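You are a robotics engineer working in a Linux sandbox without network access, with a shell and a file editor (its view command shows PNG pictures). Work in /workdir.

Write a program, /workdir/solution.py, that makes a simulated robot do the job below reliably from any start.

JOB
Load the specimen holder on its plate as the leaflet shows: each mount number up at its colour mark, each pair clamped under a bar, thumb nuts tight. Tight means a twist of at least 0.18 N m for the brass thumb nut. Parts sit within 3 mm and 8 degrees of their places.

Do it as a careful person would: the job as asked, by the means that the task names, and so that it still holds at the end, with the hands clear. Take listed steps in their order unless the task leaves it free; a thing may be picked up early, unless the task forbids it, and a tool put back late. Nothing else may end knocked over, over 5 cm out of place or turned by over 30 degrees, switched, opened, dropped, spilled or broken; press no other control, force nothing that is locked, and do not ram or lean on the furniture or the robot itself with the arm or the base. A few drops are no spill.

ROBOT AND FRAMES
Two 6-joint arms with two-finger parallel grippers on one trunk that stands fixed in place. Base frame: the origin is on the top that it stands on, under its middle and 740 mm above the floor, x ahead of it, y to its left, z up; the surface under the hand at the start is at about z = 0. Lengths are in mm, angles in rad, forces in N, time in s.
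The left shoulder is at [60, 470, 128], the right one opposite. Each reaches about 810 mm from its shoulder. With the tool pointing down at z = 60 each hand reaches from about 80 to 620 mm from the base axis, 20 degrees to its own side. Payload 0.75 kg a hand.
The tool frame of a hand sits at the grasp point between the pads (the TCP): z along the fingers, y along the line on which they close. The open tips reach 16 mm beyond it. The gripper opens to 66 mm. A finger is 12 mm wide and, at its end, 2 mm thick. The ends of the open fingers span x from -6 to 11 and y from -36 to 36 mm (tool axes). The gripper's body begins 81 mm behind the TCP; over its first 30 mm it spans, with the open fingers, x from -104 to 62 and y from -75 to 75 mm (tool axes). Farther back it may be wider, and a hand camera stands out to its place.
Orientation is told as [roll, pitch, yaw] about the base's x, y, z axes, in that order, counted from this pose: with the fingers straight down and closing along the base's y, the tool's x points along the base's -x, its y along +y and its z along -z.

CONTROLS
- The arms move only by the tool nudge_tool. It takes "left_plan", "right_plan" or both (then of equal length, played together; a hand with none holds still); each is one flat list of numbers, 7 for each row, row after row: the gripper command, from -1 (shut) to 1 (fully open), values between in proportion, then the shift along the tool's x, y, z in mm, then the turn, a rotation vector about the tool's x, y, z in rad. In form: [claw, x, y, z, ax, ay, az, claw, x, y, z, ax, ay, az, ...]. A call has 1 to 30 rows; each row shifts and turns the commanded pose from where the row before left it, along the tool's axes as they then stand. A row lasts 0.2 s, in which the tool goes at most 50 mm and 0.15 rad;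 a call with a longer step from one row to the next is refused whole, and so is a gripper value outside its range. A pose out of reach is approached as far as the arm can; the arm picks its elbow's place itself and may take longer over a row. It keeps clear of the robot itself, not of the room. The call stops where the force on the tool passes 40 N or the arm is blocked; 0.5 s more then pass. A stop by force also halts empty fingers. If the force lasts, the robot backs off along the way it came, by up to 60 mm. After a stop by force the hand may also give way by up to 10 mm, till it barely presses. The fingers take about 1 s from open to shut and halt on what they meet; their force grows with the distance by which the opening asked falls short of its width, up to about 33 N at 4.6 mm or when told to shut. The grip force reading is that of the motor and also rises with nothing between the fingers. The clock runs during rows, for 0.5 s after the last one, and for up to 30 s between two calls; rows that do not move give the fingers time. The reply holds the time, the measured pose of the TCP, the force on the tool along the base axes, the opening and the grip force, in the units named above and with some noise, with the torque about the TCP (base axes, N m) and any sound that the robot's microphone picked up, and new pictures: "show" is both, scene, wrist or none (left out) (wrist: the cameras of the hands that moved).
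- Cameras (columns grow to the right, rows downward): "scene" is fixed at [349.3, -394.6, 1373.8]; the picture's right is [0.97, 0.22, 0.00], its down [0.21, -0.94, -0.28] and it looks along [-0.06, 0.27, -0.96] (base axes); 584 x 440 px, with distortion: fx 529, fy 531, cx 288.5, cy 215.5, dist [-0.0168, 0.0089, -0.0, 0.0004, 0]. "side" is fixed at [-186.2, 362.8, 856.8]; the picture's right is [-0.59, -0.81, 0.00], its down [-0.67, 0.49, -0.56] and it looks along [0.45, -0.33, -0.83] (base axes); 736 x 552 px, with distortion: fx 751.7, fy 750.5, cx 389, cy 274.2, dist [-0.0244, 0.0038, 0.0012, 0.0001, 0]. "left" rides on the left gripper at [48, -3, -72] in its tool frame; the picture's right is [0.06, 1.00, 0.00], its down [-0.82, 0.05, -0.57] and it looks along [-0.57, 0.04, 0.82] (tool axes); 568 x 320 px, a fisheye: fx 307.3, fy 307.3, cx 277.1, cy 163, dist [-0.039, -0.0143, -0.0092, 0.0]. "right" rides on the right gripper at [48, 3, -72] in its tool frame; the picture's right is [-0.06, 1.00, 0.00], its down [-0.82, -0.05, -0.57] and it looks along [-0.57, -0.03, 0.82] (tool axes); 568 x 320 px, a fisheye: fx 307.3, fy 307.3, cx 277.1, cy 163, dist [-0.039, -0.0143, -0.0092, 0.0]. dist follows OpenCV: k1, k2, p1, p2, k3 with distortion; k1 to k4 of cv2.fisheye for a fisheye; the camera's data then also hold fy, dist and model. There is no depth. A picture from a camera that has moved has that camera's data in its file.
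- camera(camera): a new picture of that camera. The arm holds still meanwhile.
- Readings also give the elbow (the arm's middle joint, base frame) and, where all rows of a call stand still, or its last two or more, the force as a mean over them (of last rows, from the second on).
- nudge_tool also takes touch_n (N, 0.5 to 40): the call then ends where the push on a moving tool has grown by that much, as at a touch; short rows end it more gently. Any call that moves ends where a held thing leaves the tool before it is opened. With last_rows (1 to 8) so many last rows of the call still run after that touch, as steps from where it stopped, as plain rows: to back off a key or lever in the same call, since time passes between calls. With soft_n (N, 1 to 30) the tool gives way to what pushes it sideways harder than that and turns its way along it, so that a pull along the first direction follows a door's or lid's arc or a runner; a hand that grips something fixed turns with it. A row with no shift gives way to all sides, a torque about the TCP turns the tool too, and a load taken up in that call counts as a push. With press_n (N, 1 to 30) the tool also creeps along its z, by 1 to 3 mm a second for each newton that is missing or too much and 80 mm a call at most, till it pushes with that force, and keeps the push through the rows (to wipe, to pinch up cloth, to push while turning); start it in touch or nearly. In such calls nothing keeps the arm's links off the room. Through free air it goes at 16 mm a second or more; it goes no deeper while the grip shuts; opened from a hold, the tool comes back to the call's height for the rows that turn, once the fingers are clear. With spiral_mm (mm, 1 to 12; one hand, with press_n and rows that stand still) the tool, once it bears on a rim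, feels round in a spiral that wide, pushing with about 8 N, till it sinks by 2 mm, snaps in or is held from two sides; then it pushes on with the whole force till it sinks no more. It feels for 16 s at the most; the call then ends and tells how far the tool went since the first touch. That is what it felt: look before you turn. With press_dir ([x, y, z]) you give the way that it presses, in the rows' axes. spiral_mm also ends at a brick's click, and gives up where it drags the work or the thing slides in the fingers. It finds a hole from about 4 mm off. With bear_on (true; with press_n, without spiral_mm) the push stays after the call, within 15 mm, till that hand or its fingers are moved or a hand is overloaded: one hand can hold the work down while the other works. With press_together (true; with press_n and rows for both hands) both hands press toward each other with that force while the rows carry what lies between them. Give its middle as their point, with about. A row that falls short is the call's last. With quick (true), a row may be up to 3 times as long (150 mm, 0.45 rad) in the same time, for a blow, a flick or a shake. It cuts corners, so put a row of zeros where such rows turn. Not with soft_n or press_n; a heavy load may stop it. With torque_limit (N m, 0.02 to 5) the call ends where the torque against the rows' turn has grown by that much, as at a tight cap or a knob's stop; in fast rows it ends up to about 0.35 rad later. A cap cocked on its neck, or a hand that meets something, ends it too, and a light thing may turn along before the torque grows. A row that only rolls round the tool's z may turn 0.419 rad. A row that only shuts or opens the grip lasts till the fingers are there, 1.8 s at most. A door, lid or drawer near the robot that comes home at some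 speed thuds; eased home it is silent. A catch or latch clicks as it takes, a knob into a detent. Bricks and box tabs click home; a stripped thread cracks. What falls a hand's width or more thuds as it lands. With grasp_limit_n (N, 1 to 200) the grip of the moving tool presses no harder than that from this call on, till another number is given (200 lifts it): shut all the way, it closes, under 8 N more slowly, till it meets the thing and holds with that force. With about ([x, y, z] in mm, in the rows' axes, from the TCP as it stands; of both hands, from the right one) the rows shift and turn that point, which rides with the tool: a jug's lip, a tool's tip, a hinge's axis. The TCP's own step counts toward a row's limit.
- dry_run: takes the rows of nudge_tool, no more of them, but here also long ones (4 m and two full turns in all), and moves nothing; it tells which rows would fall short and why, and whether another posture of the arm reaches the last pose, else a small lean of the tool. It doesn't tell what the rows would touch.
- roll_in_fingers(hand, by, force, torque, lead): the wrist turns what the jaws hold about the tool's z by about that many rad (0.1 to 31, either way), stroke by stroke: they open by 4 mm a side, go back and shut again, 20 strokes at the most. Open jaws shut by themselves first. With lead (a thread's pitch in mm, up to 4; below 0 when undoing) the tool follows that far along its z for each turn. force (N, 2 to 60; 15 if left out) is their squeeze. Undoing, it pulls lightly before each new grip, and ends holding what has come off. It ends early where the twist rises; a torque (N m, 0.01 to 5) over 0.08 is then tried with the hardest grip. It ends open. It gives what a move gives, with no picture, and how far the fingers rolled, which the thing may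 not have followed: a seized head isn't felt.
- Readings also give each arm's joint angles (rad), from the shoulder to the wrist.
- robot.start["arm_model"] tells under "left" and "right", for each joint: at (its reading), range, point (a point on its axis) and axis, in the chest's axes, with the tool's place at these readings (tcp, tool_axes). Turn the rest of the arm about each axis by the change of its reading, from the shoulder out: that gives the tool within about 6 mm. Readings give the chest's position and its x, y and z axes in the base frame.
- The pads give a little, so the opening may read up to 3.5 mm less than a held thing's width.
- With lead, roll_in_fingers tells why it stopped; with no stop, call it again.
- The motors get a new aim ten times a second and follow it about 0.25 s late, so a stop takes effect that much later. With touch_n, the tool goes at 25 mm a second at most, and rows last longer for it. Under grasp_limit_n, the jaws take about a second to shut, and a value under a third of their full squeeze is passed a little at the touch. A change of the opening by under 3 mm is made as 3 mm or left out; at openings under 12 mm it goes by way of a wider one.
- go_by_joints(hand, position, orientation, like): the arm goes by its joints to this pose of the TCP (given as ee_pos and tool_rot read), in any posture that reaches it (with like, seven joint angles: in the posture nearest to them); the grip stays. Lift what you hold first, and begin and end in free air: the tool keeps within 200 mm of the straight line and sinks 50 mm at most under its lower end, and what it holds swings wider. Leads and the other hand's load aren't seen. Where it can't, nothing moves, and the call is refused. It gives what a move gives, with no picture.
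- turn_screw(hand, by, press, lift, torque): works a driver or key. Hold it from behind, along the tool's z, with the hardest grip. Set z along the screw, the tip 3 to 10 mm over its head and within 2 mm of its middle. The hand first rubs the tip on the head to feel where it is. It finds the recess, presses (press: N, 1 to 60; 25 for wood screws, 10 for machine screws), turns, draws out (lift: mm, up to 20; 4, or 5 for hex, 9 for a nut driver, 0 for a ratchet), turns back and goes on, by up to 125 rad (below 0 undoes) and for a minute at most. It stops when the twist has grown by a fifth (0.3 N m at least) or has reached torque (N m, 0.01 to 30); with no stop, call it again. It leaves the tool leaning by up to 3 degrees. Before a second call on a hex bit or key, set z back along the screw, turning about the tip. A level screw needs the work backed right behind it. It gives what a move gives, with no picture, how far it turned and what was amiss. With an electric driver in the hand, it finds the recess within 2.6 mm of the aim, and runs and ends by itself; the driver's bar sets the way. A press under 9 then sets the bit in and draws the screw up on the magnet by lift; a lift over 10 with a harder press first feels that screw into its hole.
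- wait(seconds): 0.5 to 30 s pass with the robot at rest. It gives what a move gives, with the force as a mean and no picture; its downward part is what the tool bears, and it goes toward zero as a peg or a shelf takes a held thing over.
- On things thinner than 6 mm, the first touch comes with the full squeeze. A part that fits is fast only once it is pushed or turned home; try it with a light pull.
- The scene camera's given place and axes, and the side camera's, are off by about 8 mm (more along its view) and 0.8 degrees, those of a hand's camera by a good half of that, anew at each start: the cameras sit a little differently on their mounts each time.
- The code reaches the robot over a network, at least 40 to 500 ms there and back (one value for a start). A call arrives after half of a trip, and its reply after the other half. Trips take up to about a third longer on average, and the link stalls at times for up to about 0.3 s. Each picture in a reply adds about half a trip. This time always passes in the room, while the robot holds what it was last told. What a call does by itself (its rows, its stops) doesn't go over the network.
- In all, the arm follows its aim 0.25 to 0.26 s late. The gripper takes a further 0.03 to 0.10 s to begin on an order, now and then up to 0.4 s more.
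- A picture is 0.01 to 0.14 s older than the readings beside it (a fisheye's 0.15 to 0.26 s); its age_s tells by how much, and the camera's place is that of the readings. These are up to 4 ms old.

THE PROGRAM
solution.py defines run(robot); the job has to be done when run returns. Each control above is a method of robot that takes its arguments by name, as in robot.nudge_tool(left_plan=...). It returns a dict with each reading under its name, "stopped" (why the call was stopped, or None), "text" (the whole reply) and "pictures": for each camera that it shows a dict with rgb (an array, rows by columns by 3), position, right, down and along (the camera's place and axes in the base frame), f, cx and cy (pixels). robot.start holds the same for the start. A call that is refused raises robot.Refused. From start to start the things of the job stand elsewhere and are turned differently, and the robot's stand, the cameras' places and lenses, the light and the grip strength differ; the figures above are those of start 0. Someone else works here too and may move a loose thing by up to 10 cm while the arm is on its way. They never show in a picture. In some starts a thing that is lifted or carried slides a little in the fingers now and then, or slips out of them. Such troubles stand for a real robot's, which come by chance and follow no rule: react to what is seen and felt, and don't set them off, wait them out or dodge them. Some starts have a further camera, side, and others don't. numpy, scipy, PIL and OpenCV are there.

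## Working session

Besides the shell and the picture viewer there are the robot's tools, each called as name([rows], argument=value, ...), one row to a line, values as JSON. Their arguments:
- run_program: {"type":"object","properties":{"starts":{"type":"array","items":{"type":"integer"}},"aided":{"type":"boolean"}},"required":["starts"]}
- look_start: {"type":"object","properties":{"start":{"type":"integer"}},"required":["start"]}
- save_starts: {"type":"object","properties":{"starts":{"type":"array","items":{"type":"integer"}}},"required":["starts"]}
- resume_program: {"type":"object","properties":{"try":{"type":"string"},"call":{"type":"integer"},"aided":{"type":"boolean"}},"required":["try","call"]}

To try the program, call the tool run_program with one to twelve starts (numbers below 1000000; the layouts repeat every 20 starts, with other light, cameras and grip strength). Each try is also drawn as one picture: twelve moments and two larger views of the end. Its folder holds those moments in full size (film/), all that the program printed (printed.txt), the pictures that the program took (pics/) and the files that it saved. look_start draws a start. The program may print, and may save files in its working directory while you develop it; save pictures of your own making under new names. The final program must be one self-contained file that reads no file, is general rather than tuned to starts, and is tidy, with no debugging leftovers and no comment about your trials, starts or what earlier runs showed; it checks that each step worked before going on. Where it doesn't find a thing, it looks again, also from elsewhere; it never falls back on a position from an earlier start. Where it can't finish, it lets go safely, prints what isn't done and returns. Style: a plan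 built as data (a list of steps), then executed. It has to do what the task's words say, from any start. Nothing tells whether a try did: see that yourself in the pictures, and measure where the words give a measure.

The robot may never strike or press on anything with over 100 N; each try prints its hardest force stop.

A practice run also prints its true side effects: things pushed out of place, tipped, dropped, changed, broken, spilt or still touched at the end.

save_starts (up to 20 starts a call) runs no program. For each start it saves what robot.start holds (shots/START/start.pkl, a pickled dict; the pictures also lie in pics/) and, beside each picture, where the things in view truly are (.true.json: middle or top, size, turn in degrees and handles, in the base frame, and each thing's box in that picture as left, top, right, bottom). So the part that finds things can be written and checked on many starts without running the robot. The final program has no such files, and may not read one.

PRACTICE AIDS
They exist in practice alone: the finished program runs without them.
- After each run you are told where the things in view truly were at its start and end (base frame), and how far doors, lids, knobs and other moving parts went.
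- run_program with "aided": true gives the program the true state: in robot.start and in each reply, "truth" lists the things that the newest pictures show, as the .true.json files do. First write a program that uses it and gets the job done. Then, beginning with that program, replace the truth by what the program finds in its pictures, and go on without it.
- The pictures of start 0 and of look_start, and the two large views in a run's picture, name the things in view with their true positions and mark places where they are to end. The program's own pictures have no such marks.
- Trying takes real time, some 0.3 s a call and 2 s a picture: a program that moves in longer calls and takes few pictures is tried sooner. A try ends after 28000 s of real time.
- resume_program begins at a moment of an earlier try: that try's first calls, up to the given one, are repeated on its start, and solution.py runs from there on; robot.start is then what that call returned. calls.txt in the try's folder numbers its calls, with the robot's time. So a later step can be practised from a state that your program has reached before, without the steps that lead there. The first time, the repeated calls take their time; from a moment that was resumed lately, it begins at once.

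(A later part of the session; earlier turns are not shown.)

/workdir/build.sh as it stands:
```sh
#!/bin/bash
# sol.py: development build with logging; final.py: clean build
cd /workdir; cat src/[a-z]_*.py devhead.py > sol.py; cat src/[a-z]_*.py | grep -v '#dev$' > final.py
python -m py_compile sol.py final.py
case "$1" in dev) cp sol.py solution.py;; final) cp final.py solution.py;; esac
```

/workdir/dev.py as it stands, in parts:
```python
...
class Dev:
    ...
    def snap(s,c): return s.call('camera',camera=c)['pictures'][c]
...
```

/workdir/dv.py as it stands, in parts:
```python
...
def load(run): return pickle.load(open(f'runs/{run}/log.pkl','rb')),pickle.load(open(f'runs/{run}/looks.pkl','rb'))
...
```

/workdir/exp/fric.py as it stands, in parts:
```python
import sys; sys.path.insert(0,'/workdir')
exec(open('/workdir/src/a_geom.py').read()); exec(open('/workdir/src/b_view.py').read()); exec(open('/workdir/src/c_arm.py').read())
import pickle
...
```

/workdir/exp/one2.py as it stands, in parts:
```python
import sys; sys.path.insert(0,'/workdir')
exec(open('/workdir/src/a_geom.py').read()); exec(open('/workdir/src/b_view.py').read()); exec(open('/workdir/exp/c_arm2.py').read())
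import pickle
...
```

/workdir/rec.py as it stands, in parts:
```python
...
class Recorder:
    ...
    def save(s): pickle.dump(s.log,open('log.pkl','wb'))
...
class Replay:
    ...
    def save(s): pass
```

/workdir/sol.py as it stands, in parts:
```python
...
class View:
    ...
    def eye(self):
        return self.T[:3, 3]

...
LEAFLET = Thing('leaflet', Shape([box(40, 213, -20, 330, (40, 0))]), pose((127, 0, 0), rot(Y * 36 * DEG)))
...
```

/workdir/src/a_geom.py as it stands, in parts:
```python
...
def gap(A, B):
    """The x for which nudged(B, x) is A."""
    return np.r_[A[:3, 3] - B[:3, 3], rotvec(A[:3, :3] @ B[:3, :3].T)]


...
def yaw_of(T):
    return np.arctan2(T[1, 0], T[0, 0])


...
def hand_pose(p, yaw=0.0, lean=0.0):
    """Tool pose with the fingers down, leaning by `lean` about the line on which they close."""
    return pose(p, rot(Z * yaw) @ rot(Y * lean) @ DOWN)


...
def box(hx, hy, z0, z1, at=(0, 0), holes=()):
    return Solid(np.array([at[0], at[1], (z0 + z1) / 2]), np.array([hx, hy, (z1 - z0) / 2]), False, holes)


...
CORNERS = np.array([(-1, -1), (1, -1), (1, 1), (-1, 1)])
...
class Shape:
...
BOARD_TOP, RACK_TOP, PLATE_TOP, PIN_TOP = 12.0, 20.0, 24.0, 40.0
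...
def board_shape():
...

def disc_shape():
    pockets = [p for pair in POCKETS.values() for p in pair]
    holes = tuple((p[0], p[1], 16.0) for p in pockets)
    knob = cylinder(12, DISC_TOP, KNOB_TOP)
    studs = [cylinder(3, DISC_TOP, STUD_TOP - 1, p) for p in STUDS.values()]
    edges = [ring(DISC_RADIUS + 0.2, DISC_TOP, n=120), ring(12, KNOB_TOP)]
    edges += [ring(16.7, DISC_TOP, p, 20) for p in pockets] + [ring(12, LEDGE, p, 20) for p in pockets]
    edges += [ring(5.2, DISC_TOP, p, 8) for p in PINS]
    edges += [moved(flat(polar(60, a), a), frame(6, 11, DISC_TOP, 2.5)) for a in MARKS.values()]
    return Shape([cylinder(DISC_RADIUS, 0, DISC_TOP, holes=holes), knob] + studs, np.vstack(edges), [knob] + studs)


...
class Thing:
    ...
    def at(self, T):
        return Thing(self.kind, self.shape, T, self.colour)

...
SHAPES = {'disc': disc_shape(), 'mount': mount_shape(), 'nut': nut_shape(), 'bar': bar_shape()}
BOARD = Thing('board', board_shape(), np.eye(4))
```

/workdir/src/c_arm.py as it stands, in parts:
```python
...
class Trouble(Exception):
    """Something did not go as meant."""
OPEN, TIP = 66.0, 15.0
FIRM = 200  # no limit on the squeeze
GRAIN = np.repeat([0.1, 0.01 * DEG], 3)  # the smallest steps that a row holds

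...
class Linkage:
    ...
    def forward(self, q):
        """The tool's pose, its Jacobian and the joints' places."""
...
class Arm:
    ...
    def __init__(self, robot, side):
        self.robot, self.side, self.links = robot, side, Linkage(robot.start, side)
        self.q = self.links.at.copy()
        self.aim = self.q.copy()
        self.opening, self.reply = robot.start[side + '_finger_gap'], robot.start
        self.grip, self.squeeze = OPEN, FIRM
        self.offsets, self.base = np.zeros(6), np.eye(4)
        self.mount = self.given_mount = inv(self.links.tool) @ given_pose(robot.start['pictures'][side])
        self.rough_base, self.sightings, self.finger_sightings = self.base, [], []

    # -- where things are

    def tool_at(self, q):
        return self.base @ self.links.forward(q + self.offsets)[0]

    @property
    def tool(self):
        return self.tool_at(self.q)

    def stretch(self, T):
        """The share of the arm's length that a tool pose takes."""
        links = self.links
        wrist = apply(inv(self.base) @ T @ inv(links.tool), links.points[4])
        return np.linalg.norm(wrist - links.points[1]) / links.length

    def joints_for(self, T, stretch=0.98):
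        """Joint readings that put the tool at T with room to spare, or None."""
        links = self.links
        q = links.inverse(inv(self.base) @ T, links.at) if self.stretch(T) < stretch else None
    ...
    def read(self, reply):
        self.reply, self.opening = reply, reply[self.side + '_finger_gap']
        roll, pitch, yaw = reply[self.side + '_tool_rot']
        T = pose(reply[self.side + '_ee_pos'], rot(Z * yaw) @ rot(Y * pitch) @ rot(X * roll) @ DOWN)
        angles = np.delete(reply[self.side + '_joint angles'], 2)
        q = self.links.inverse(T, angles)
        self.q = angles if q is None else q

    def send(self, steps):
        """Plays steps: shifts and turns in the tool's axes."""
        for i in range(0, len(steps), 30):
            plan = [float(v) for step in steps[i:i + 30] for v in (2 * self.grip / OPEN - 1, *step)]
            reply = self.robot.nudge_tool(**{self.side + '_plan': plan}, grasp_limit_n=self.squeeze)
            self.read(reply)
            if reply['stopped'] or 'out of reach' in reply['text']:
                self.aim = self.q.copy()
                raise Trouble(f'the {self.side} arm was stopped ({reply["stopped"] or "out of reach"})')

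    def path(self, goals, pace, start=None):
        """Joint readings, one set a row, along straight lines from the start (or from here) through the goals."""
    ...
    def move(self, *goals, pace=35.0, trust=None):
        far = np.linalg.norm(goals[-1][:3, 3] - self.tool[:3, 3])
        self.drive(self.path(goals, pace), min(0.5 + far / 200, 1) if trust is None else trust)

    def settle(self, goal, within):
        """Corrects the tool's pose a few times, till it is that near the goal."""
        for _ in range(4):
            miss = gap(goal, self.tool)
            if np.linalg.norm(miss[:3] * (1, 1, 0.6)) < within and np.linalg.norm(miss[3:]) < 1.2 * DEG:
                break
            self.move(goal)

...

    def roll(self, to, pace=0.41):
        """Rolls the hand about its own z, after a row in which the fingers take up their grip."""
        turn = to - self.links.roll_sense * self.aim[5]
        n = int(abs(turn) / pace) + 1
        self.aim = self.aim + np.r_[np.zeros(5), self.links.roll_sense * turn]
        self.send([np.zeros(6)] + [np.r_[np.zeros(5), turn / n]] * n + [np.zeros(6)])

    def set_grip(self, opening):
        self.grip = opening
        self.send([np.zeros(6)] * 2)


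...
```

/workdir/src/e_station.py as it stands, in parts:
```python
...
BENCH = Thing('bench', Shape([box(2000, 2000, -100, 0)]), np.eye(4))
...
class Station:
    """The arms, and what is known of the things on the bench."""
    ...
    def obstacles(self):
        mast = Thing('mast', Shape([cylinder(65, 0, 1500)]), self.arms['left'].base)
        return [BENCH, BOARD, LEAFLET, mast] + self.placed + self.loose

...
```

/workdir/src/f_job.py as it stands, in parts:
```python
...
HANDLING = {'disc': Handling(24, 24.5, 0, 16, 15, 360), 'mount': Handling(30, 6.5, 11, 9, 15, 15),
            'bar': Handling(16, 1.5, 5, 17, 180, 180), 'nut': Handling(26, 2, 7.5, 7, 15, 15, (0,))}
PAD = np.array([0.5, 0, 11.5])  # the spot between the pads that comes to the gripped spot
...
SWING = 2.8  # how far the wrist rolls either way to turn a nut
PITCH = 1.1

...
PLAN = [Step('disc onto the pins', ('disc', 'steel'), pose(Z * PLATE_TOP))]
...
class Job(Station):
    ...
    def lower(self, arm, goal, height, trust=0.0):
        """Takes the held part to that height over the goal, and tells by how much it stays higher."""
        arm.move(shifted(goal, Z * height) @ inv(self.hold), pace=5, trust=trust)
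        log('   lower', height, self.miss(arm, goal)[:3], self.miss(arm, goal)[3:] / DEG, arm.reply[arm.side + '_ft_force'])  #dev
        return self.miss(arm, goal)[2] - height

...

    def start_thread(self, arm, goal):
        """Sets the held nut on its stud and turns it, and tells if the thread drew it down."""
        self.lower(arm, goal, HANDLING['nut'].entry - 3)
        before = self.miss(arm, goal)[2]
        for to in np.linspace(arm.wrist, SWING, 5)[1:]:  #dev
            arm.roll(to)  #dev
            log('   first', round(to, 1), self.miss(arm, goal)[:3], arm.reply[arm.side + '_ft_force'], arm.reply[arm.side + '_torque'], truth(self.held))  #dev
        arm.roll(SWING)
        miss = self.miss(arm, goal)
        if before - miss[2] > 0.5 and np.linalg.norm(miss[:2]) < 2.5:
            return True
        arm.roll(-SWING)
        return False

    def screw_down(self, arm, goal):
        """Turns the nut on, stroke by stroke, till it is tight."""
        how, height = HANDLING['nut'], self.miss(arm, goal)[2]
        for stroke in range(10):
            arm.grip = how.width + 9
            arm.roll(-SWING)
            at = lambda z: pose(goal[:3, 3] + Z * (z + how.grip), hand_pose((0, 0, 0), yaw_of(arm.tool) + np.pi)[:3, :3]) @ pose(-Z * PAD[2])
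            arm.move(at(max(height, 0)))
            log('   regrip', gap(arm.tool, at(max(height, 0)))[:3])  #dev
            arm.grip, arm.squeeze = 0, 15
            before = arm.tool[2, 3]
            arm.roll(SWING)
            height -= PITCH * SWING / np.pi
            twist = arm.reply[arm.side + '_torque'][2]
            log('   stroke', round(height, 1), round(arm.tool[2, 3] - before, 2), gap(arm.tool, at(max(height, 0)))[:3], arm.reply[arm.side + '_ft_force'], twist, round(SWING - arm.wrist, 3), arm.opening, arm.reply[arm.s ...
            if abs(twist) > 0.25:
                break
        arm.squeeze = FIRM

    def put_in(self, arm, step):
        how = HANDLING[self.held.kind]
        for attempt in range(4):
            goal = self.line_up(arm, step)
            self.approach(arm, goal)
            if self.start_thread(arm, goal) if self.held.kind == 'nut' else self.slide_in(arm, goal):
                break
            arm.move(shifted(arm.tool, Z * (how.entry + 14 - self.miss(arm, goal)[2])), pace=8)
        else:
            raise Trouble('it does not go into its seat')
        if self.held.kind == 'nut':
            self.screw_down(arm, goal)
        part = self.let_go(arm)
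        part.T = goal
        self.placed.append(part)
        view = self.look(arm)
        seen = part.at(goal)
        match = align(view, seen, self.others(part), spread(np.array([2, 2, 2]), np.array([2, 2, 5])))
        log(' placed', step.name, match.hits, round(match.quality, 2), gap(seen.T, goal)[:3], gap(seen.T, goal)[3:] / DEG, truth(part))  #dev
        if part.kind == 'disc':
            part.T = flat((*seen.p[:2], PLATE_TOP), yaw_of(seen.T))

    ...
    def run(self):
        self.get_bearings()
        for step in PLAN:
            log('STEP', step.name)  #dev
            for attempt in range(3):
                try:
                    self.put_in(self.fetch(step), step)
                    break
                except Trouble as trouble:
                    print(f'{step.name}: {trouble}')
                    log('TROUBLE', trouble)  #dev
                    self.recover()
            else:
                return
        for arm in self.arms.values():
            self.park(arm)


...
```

View /workdir/v/m.png

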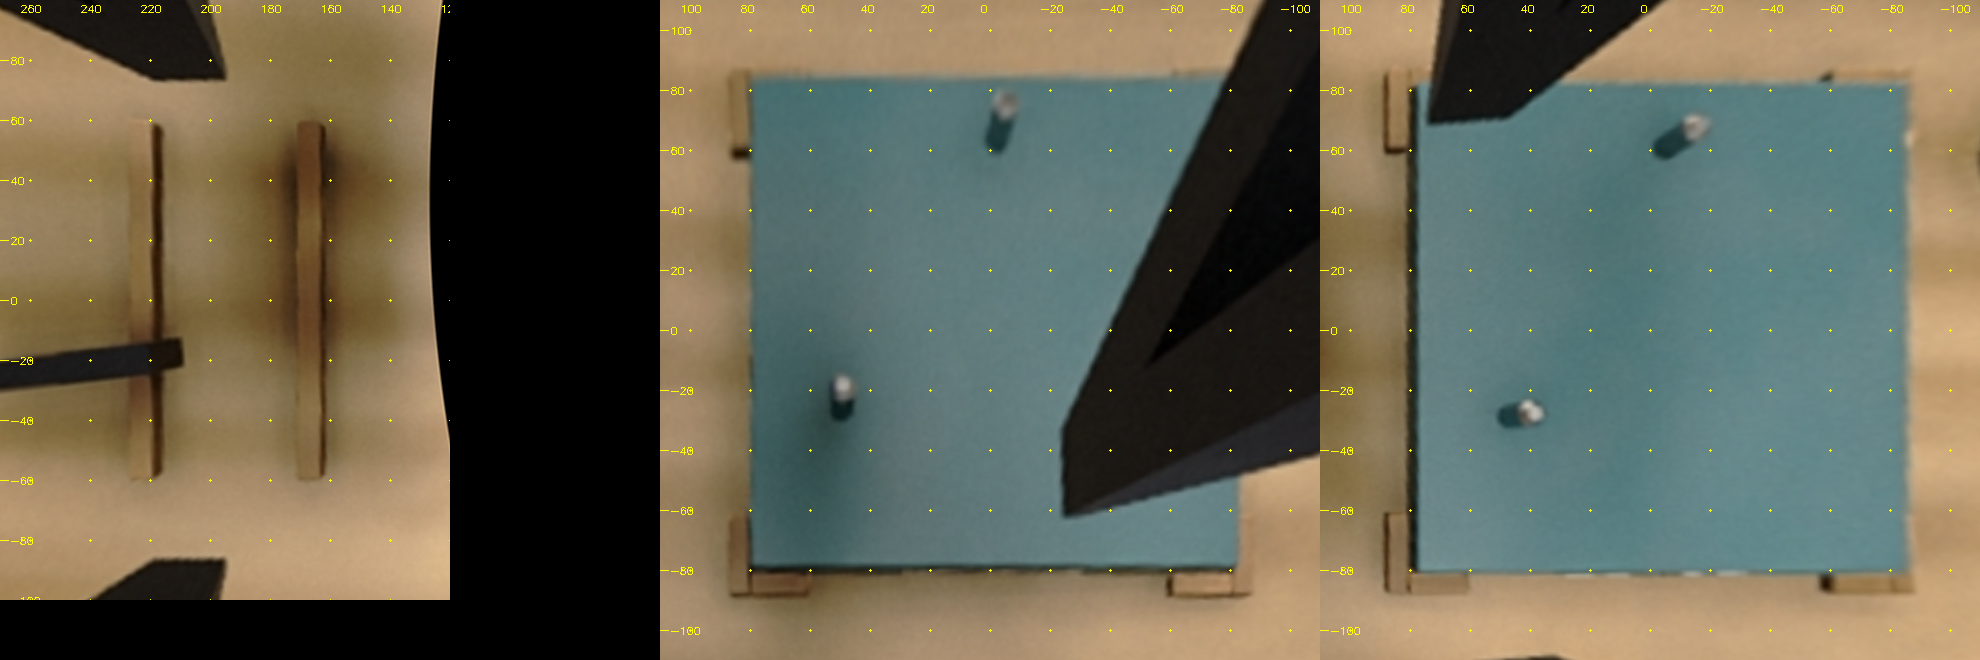

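```bash
cd /workdir && cp -r src bak/src_018 && cat > devhead.py <<'E'


# ================================================================ development harness
import os, sys, pickle, time, traceback, copy
sys.path.insert(0, '/workdir')
from rec import Recorder
np.set_printoptions(precision=2, suppress=True, linewidth=250, legacy='1.25')
DEV = {}
def log(*a):
    if 'f' in DEV: print('[%d %.0f]' % (DEV['R'].n, next((l[2]['clock'] for l in DEV['R'].log[::-1] if l[2].get('clock')), 0)), *a, file=DEV['f'], flush=True)
    elif DEV.get('echo'): print(*a)
def truth(part):
    R = DEV.get('R'); T = R and R.truth
    if not T: return ''
    y0 = {1: 65, 16: 65, 13: 15}.get(int(os.getcwd().split('start')[-1].split('_')[0]) % 20, -35)
    key = {'mount': part.colour + ' bolt', 'bar': 'clamp bar'}.get(part.kind, part.kind)
    c = [(np.array(t['centre']) - (320, y0, 0), t['yaw'], t['tilt']) for t in T if key in t['name']]
    return ('true', *min(c, key=lambda t: np.linalg.norm(t[0][:2] - part.p[:2]))) if c else 'no truth'
def true_gap(part, tool):
    t = truth(part)
    return ('true-hold', (t[1] - part.p) @ tool[:3, :3], t[3]) if isinstance(t, tuple) else ''
def freeze(x):
    if isinstance(x, Thing): return ('THING', x.kind, x.colour, x.T.copy(), x.score, {k: v for k, v in x.__dict__.items() if k not in ('kind', 'colour', 'T', 'score', 'shape')})
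    if isinstance(x, list): return [freeze(t) for t in x]
    return copy.copy(x)
def thaw(x):
    if isinstance(x, tuple) and x and isinstance(x[0], str) and x[0] == 'THING':
        t = Thing(x[1], SHAPES[x[1]], x[3], x[2], x[4]); t.__dict__.update(x[5]); return t
    if isinstance(x, list): return [thaw(t) for t in x]
    return x
def snapshot(job):
    arms = {s: {k: freeze(v) for k, v in a.__dict__.items() if k not in ('robot', 'links', 'reply')} for s, a in job.arms.items()}
    return dict(arms=arms, job={k: freeze(v) for k, v in job.__dict__.items() if k not in ('robot', 'arms')})
def restore(job, snap):
    for s, d in snap['arms'].items(): job.arms[s].__dict__.update({k: thaw(v) for k, v in d.items()})
    job.__dict__.update({k: thaw(v) for k, v in snap['job'].items()})
def mark(job):
    if 'f' in DEV: DEV.setdefault('snaps', {})[DEV['R'].n] = snapshot(job); log('MARK')
real_look = Station.look
def dev_look(self, arm, *a, **k):
    before = snapshot(self) if 'f' in DEV else None
    view = real_look(self, arm, *a, **k)
    if 'f' in DEV:
        copy = lambda ts: [(t.kind, t.colour, t.T.copy(), t.score) for t in ts if t]
        DEV.setdefault('looks', {})[DEV['R'].n] = dict(side=arm.side, T=view.T, tool=arm.tool, q=arm.q, opening=arm.opening, wood=view.wood,
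            loose=copy(self.loose), placed=copy(self.placed), held=copy([self.held]), sighted=arm.sightings[-1][1] if arm.sightings else None, before=before, after=snapshot(self))
    return view
Station.look = dev_look
def run(robot):
    DEV['R'] = R = Recorder(robot); DEV['f'] = open('out.txt', 'w')
    try:
        if robot.start.get('clock', 1) > 0:
            old, n = open('/workdir/resume.txt').read().split()
            R.start = pickle.load(open(f'/workdir/runs/{old}/log.pkl', 'rb'))[0][2]; R.log[0] = ('start', {}, R.start); R.n = int(n)
            job = Job(R); restore(job, pickle.load(open(f'/workdir/runs/{old}/snaps.pkl', 'rb'))[int(n)]); job.get_bearings = lambda: None
        else:
            job = Job(R)
        job.run()
    except Exception:
        log(traceback.format_exc()); print(traceback.format_exc()[-400:])
    finally:
        R.save(); pickle.dump(DEV.get('looks'), open('looks.pkl', 'wb')); pickle.dump(DEV.get('snaps'), open('snaps.pkl', 'wb')); log('END cpu', round(time.process_time()))
E
python - <<'E'
import re
p='src/a_geom.py'; s=open(p).read()
s=s.replace('''def disc_shape():''','''def racks_shape():
    """The low wooden blocks on the board: the disc's rails, the bars' racks and the plate's brackets."""
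    rails = [box(60, 4, BOARD_TOP, RACK_TOP, (0, y)) for y in (167, 223)]
    racks = [box(14, 4, BOARD_TOP, RACK_TOP, (x, y)) for x in (-55, 0, 55) for y in (315, 355)]
    return Shape(rails + racks + [box(13.5, 13.5, BOARD_TOP, RACK_TOP - 2, 73.5 * c) for c in CORNERS])


def disc_shape():''')
s=s.replace("BOARD = Thing('board', board_shape(), np.eye(4))","BOARD, RACKS = Thing('board', board_shape(), np.eye(4)), Thing('racks', racks_shape(), np.eye(4))")
open(p,'w').write(s)
p='src/c_arm.py'; s=open(p).read()
s=s.replace("FIRM = 200  # no limit on the squeeze\n","").replace("self.grip, self.squeeze = OPEN, FIRM","self.grip = OPEN").replace(", grasp_limit_n=self.squeeze","")
s=s.replace('''    def roll(self, to, pace=0.41):''','''    @property
    def twist(self):
        """The torque that works against a roll to the right."""
        return -self.links.forward(self.q)[0][:3, 2] @ self.reply[self.side + '_torque']

    def roll(self, to, pace=0.41):''')
s=s.replace('''        """Rolls the hand about its own z, after a row in which the fingers take up their grip."""''','''        """Rolls the hand about its own z."""''')
s=s.replace("self.send([np.zeros(6)] + [np.r_[np.zeros(5), turn / n]] * n + [np.zeros(6)])","self.send([np.r_[np.zeros(5), turn / n]] * n)")
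open(p,'w').write(s)
p='src/e_station.py'; s=open(p).read()
s=s.replace("return [BENCH, BOARD, LEAFLET, mast]","return [BENCH, BOARD, RACKS, LEAFLET, mast]")
open(p,'w').write(s)
p='src/f_job.py'; s=open(p).read()
a=s.index("    def start_thread"); b=s.index("    def put_in")
s=s[:a]+'''    def start_thread(self, arm, goal):
        """Sets the held nut on its stud and turns it, and tells if the thread drew it down."""
        self.lower(arm, goal, HANDLING['nut'].entry - 2.5)
        before = self.miss(arm, goal)[2]
        arm.roll(SWING)
        miss = self.miss(arm, goal)
        log('   first', before, miss[:3], arm.reply[arm.side + '_ft_force'], arm.twist, truth(self.held))  #dev
        if before - miss[2] > 0.5 and np.linalg.norm(miss[:2]) < 2.5:
            return True
        arm.roll(-SWING)
        return False

    def regrip(self, arm, nut):
        """Lets go of a nut on its stud, winds the wrist back and takes the nut again."""
        how = HANDLING['nut']
        arm.set_grip(how.width + 9)
        arm.roll(-SWING)
        T = hand_pose(nut + Z * (how.grip + PAD[2]), yaw_of(arm.tool) + np.pi)
        arm.move(T)
        arm.settle(T, 1.3)
        log('   regrip', gap(arm.tool, T)[:3])  #dev
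        arm.set_grip(0)

    def screw_down(self, arm, goal, height):
        """Turns a nut from that height on, stroke by stroke, till the pads slip on it; tells the twist it took."""
        free = [0.03]
        for _ in range(12):
            self.regrip(arm, goal[:3, 3] + Z * max(height, 0))
            twists = [0.0]
            while arm.wrist < SWING - 0.1:
                step = 2 * SWING if height > 2 else 0.1 if twists[-1] > SEATED else 0.35
                arm.roll(min(arm.wrist + step, SWING))
                twists.append(arm.twist - np.median(free))
                free += [arm.twist] * (twists[-1] < SEATED)
                if sum(t > SEATED for t in twists) > 6 or max(twists) > max(TIGHT, twists[-1]) + 0.05:
                    log('   tight', np.array(twists), np.median(free), truth(self.held), arm.opening, arm.reply[arm.side + '_grasp_force'])  #dev
                    return max(twists)
            height -= PITCH * SWING / np.pi
            log('   stroke', round(height, 1), np.array(twists), arm.reply[arm.side + '_ft_force'], truth(self.held))  #dev
        raise Trouble('it turns on and on')

'''+s[b:]
s=s.replace("PITCH = 1.1","PITCH = 1.0\nSEATED, TIGHT = 0.08, 0.18  # twists of a nut, N m")
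s=s.replace("self.screw_down(arm, goal)\n","self.screw_down(arm, goal, 5.0)\n")
s=s.replace('''        for step in PLAN:
            log('STEP', step.name)  #dev
''','''        for step in PLAN[len(self.placed):]:
            log('STEP', step.name); mark(self)  #dev
''')
s=s.replace('''                    log('TROUBLE', trouble)  #dev
''','''                    log('TROUBLE', trouble, self.held and (self.held.kind, (self.arms[min(self.busy)].tool @ self.hold)[:3, 3], truth(self.held.at(self.arms[min(self.busy)].tool @ self.hold))))  #dev
''')
open(p,'w').write(s)
E
./build.sh dev; grep -n -B3 -A12 "no hand can move" runs/015_start0/out.txt | cut -c1-200 | head -40
```

```text
261-[268 534]   look left 62 1.0 [ 0.02 -0.24  0.11] [-0.03 -0.02 -0.02]
262-[270 537]   look left 71 1.0 [-0.26 -0.11  0.19] [-0.02 -0.04  0.03]
263-[270 537]    found bar black [-21.15 241.73  24.63] 91 0.75
264:[270 537] TROUBLE no hand can move it
265:[271 541] TROUBLE no hand can move it
266:[272 543] TROUBLE no hand can move it
267-[273 545] END cpu 59
```

```bash
cd /workdir && sed -n '215,262p' runs/015_start0/out.txt | cut -c1-200
```

```text
[214 405]    found bar black [-55.86 334.79  25.01] 0 0.79
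[214 405]  pick bar black [ 54.5  335.15  25.09] 0.81 change [-0.35  0.1   0.11] [-0.   -0.    0.03] ('true', array([ 55., 335.,  25.]), -90.0, 0)
[216 409]    at [-0.98 -0.2   0.14]
[217 411]    gripped 15.5 33.1
[219 416]    loose [ 0.28  0.1  -1.83] [-0.09  2.79  0.03] ('true-hold', array([-0.05,  0.5 , -0.61]), 1)
[219 416]    held [0.68, 0.7] [ 0.28  0.1  -1.83] [-0.09  2.79  0.03] at [0.61 0.11 9.63]
[219 416]   look left 45 0.87 [ 3.15 -0.98  1.05] [-0.09  1.04 -0.19]
[219 416]    host 133 0.89 [0.39 0.55 0.92] [-0.04 -0.02  0.2 ]
[220 418]    lower 25 [-0.89  1.69 24.24] [ 0.26 -0.14  0.06] [3.5, -6.4, -0.1]
[221 419]    lower 22.5 [ 0.33 -1.34 23.14] [-0.59 -0.39  0.13] [0.4, -0.9, 1.1]
[222 420]    lower 20.5 [-0.26 -0.3  20.67] [-0.15 -0.04 -0.02] [-0.2, 1.3, -0.6]
[223 421]    lower 12 [ 0.02  1.28 10.96] [0.2  0.02 0.04] [0.0, 0.2, 0.8]
[224 423]    lower -4 [0.08 0.19 0.66] [-0.03  0.    0.02] [-0.7, 1.6, 14.2]
[227 426]   look left 61 0.94 [2.73 0.58 0.96] [ 0.08  0.89 -0.23]
[227 426]    found nut brass [-119.53   20.44   26.96] 122 0.56
[227 426]  placed bar over the red pair 66 0.75 [ 0.1  -0.27  0.9 ] [ 2.69  0.13 -0.02] ('true', array([-39.,   0.,  54.]), -90.0, 0)
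[227 426] STEP bar over the green pair
[227 426] choose left [-55.86 334.79  25.01] 0 [-111.  -60.   17.]
[229 432]   look left 32 1.0 [-0.05  0.4  -0.1 ] [-0.01 -0.    0.01]
[229 432]    forget bar black [-55.86 334.79  25.01] 0.57
[229 432]  pick bar black [-55.86 334.79  25.01] 0.79 change [0. 0. 0.] [0. 0. 0.] ('true', array([-55., 335.,  25.]), -90.0, 0)
[232 446]   look right 47 1.0 [-0.04 -0.07 -0.23] [ 0.05 -0.06 -0.06]
[232 446]    found nut brass [  -0.35 -333.25   21.96] 28 0.8
[234 450]   look right 58 1.0 [-0.31 -0.24  0.15] [ 0.06 -0.06 -0.08]
[234 450]    forget nut brass [  -0.35 -333.25   21.96] 0.69
[236 455]   look right 66 1.0 [-0.73 -0.69  0.09] [ 0.08 -0.09  0.01]
[236 455]    found nut brass [  -0.15 -330.07   19.51] 0 0.83
[238 460]   look right 157 0.91 [ 1.06 -0.3   0.47] [ 0.11  0.11 -0.11]
[241 472]   look left 49 1.0 [ 0.08  0.01 -0.02] [-0.03 -0.02 -0.03]
[241 472]    found bar black [-55.61 335.24  25.03] 0 0.9
[241 472] choose left [-55.61 335.24  25.03] 0 [-111.   80.   17.]
[244 483]   look left 33 1.0 [-0.03  0.01 -0.02] [ 0.08 -0.   -0.01]
[244 483]  pick bar black [-55.3  335.06  25.09] 0.79 change [ 0.31 -0.18  0.06] [-0.    0.    0.52] ('true', array([-55., 335.,  25.]), -90.0, 0)
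[246 487]    at [-0.15  0.37 -1.05]
[247 488]    gripped 15.5 32.9
[249 492]    loose [ 0.23  0.2  -1.82] [-0.06  3.02  0.27] ('true-hold', array([ 0.23,  0.14, -0.41]), 1)
[249 492]    held [0.73, 0.7] [-0.17  0.2  -0.54] [-0.03  1.5   0.34] at [ 1.03  0.2  13.21]
[249 492]   look left 54 1.0 [-0.18 -0.17 -0.71] [ 0.02 -0.05 -0.17]
[251 496]  set down [ 0.07  2.03 -0.98]
[254 499]   look left 94 0.93 [-1.18 -0.15 -1.7 ] [-0.11 -0.35 -0.02]
[254 499]    forget bar black [-111.   80.   17.] 0.61
[257 511]   look right 48 1.0 [-0.17 -0.29  0.04] [ 0.07 -0.03 -0.08]
[259 514]   look right 57 1.0 [-0.47 -0.41  0.03] [ 0.02 -0.11 -0.01]
[261 517]   look right 69 1.0 [-0.53 -0.57  0.19] [ 0.07 -0.1   0.07]
[263 520]   look right 157 0.91 [ 0.79 -0.54  0.42] [ 0.08  0.07 -0.11]
[266 532]   look left 50 1.0 [ 0.08  0.09 -0.27] [-0.03 -0.04  0.02]
[268 534]   look left 62 1.0 [ 0.02 -0.24  0.11] [-0.03 -0.02 -0.02]
[270 537]   look left 71 1.0 [-0.26 -0.11  0.19] [-0.02 -0.04  0.03]
```

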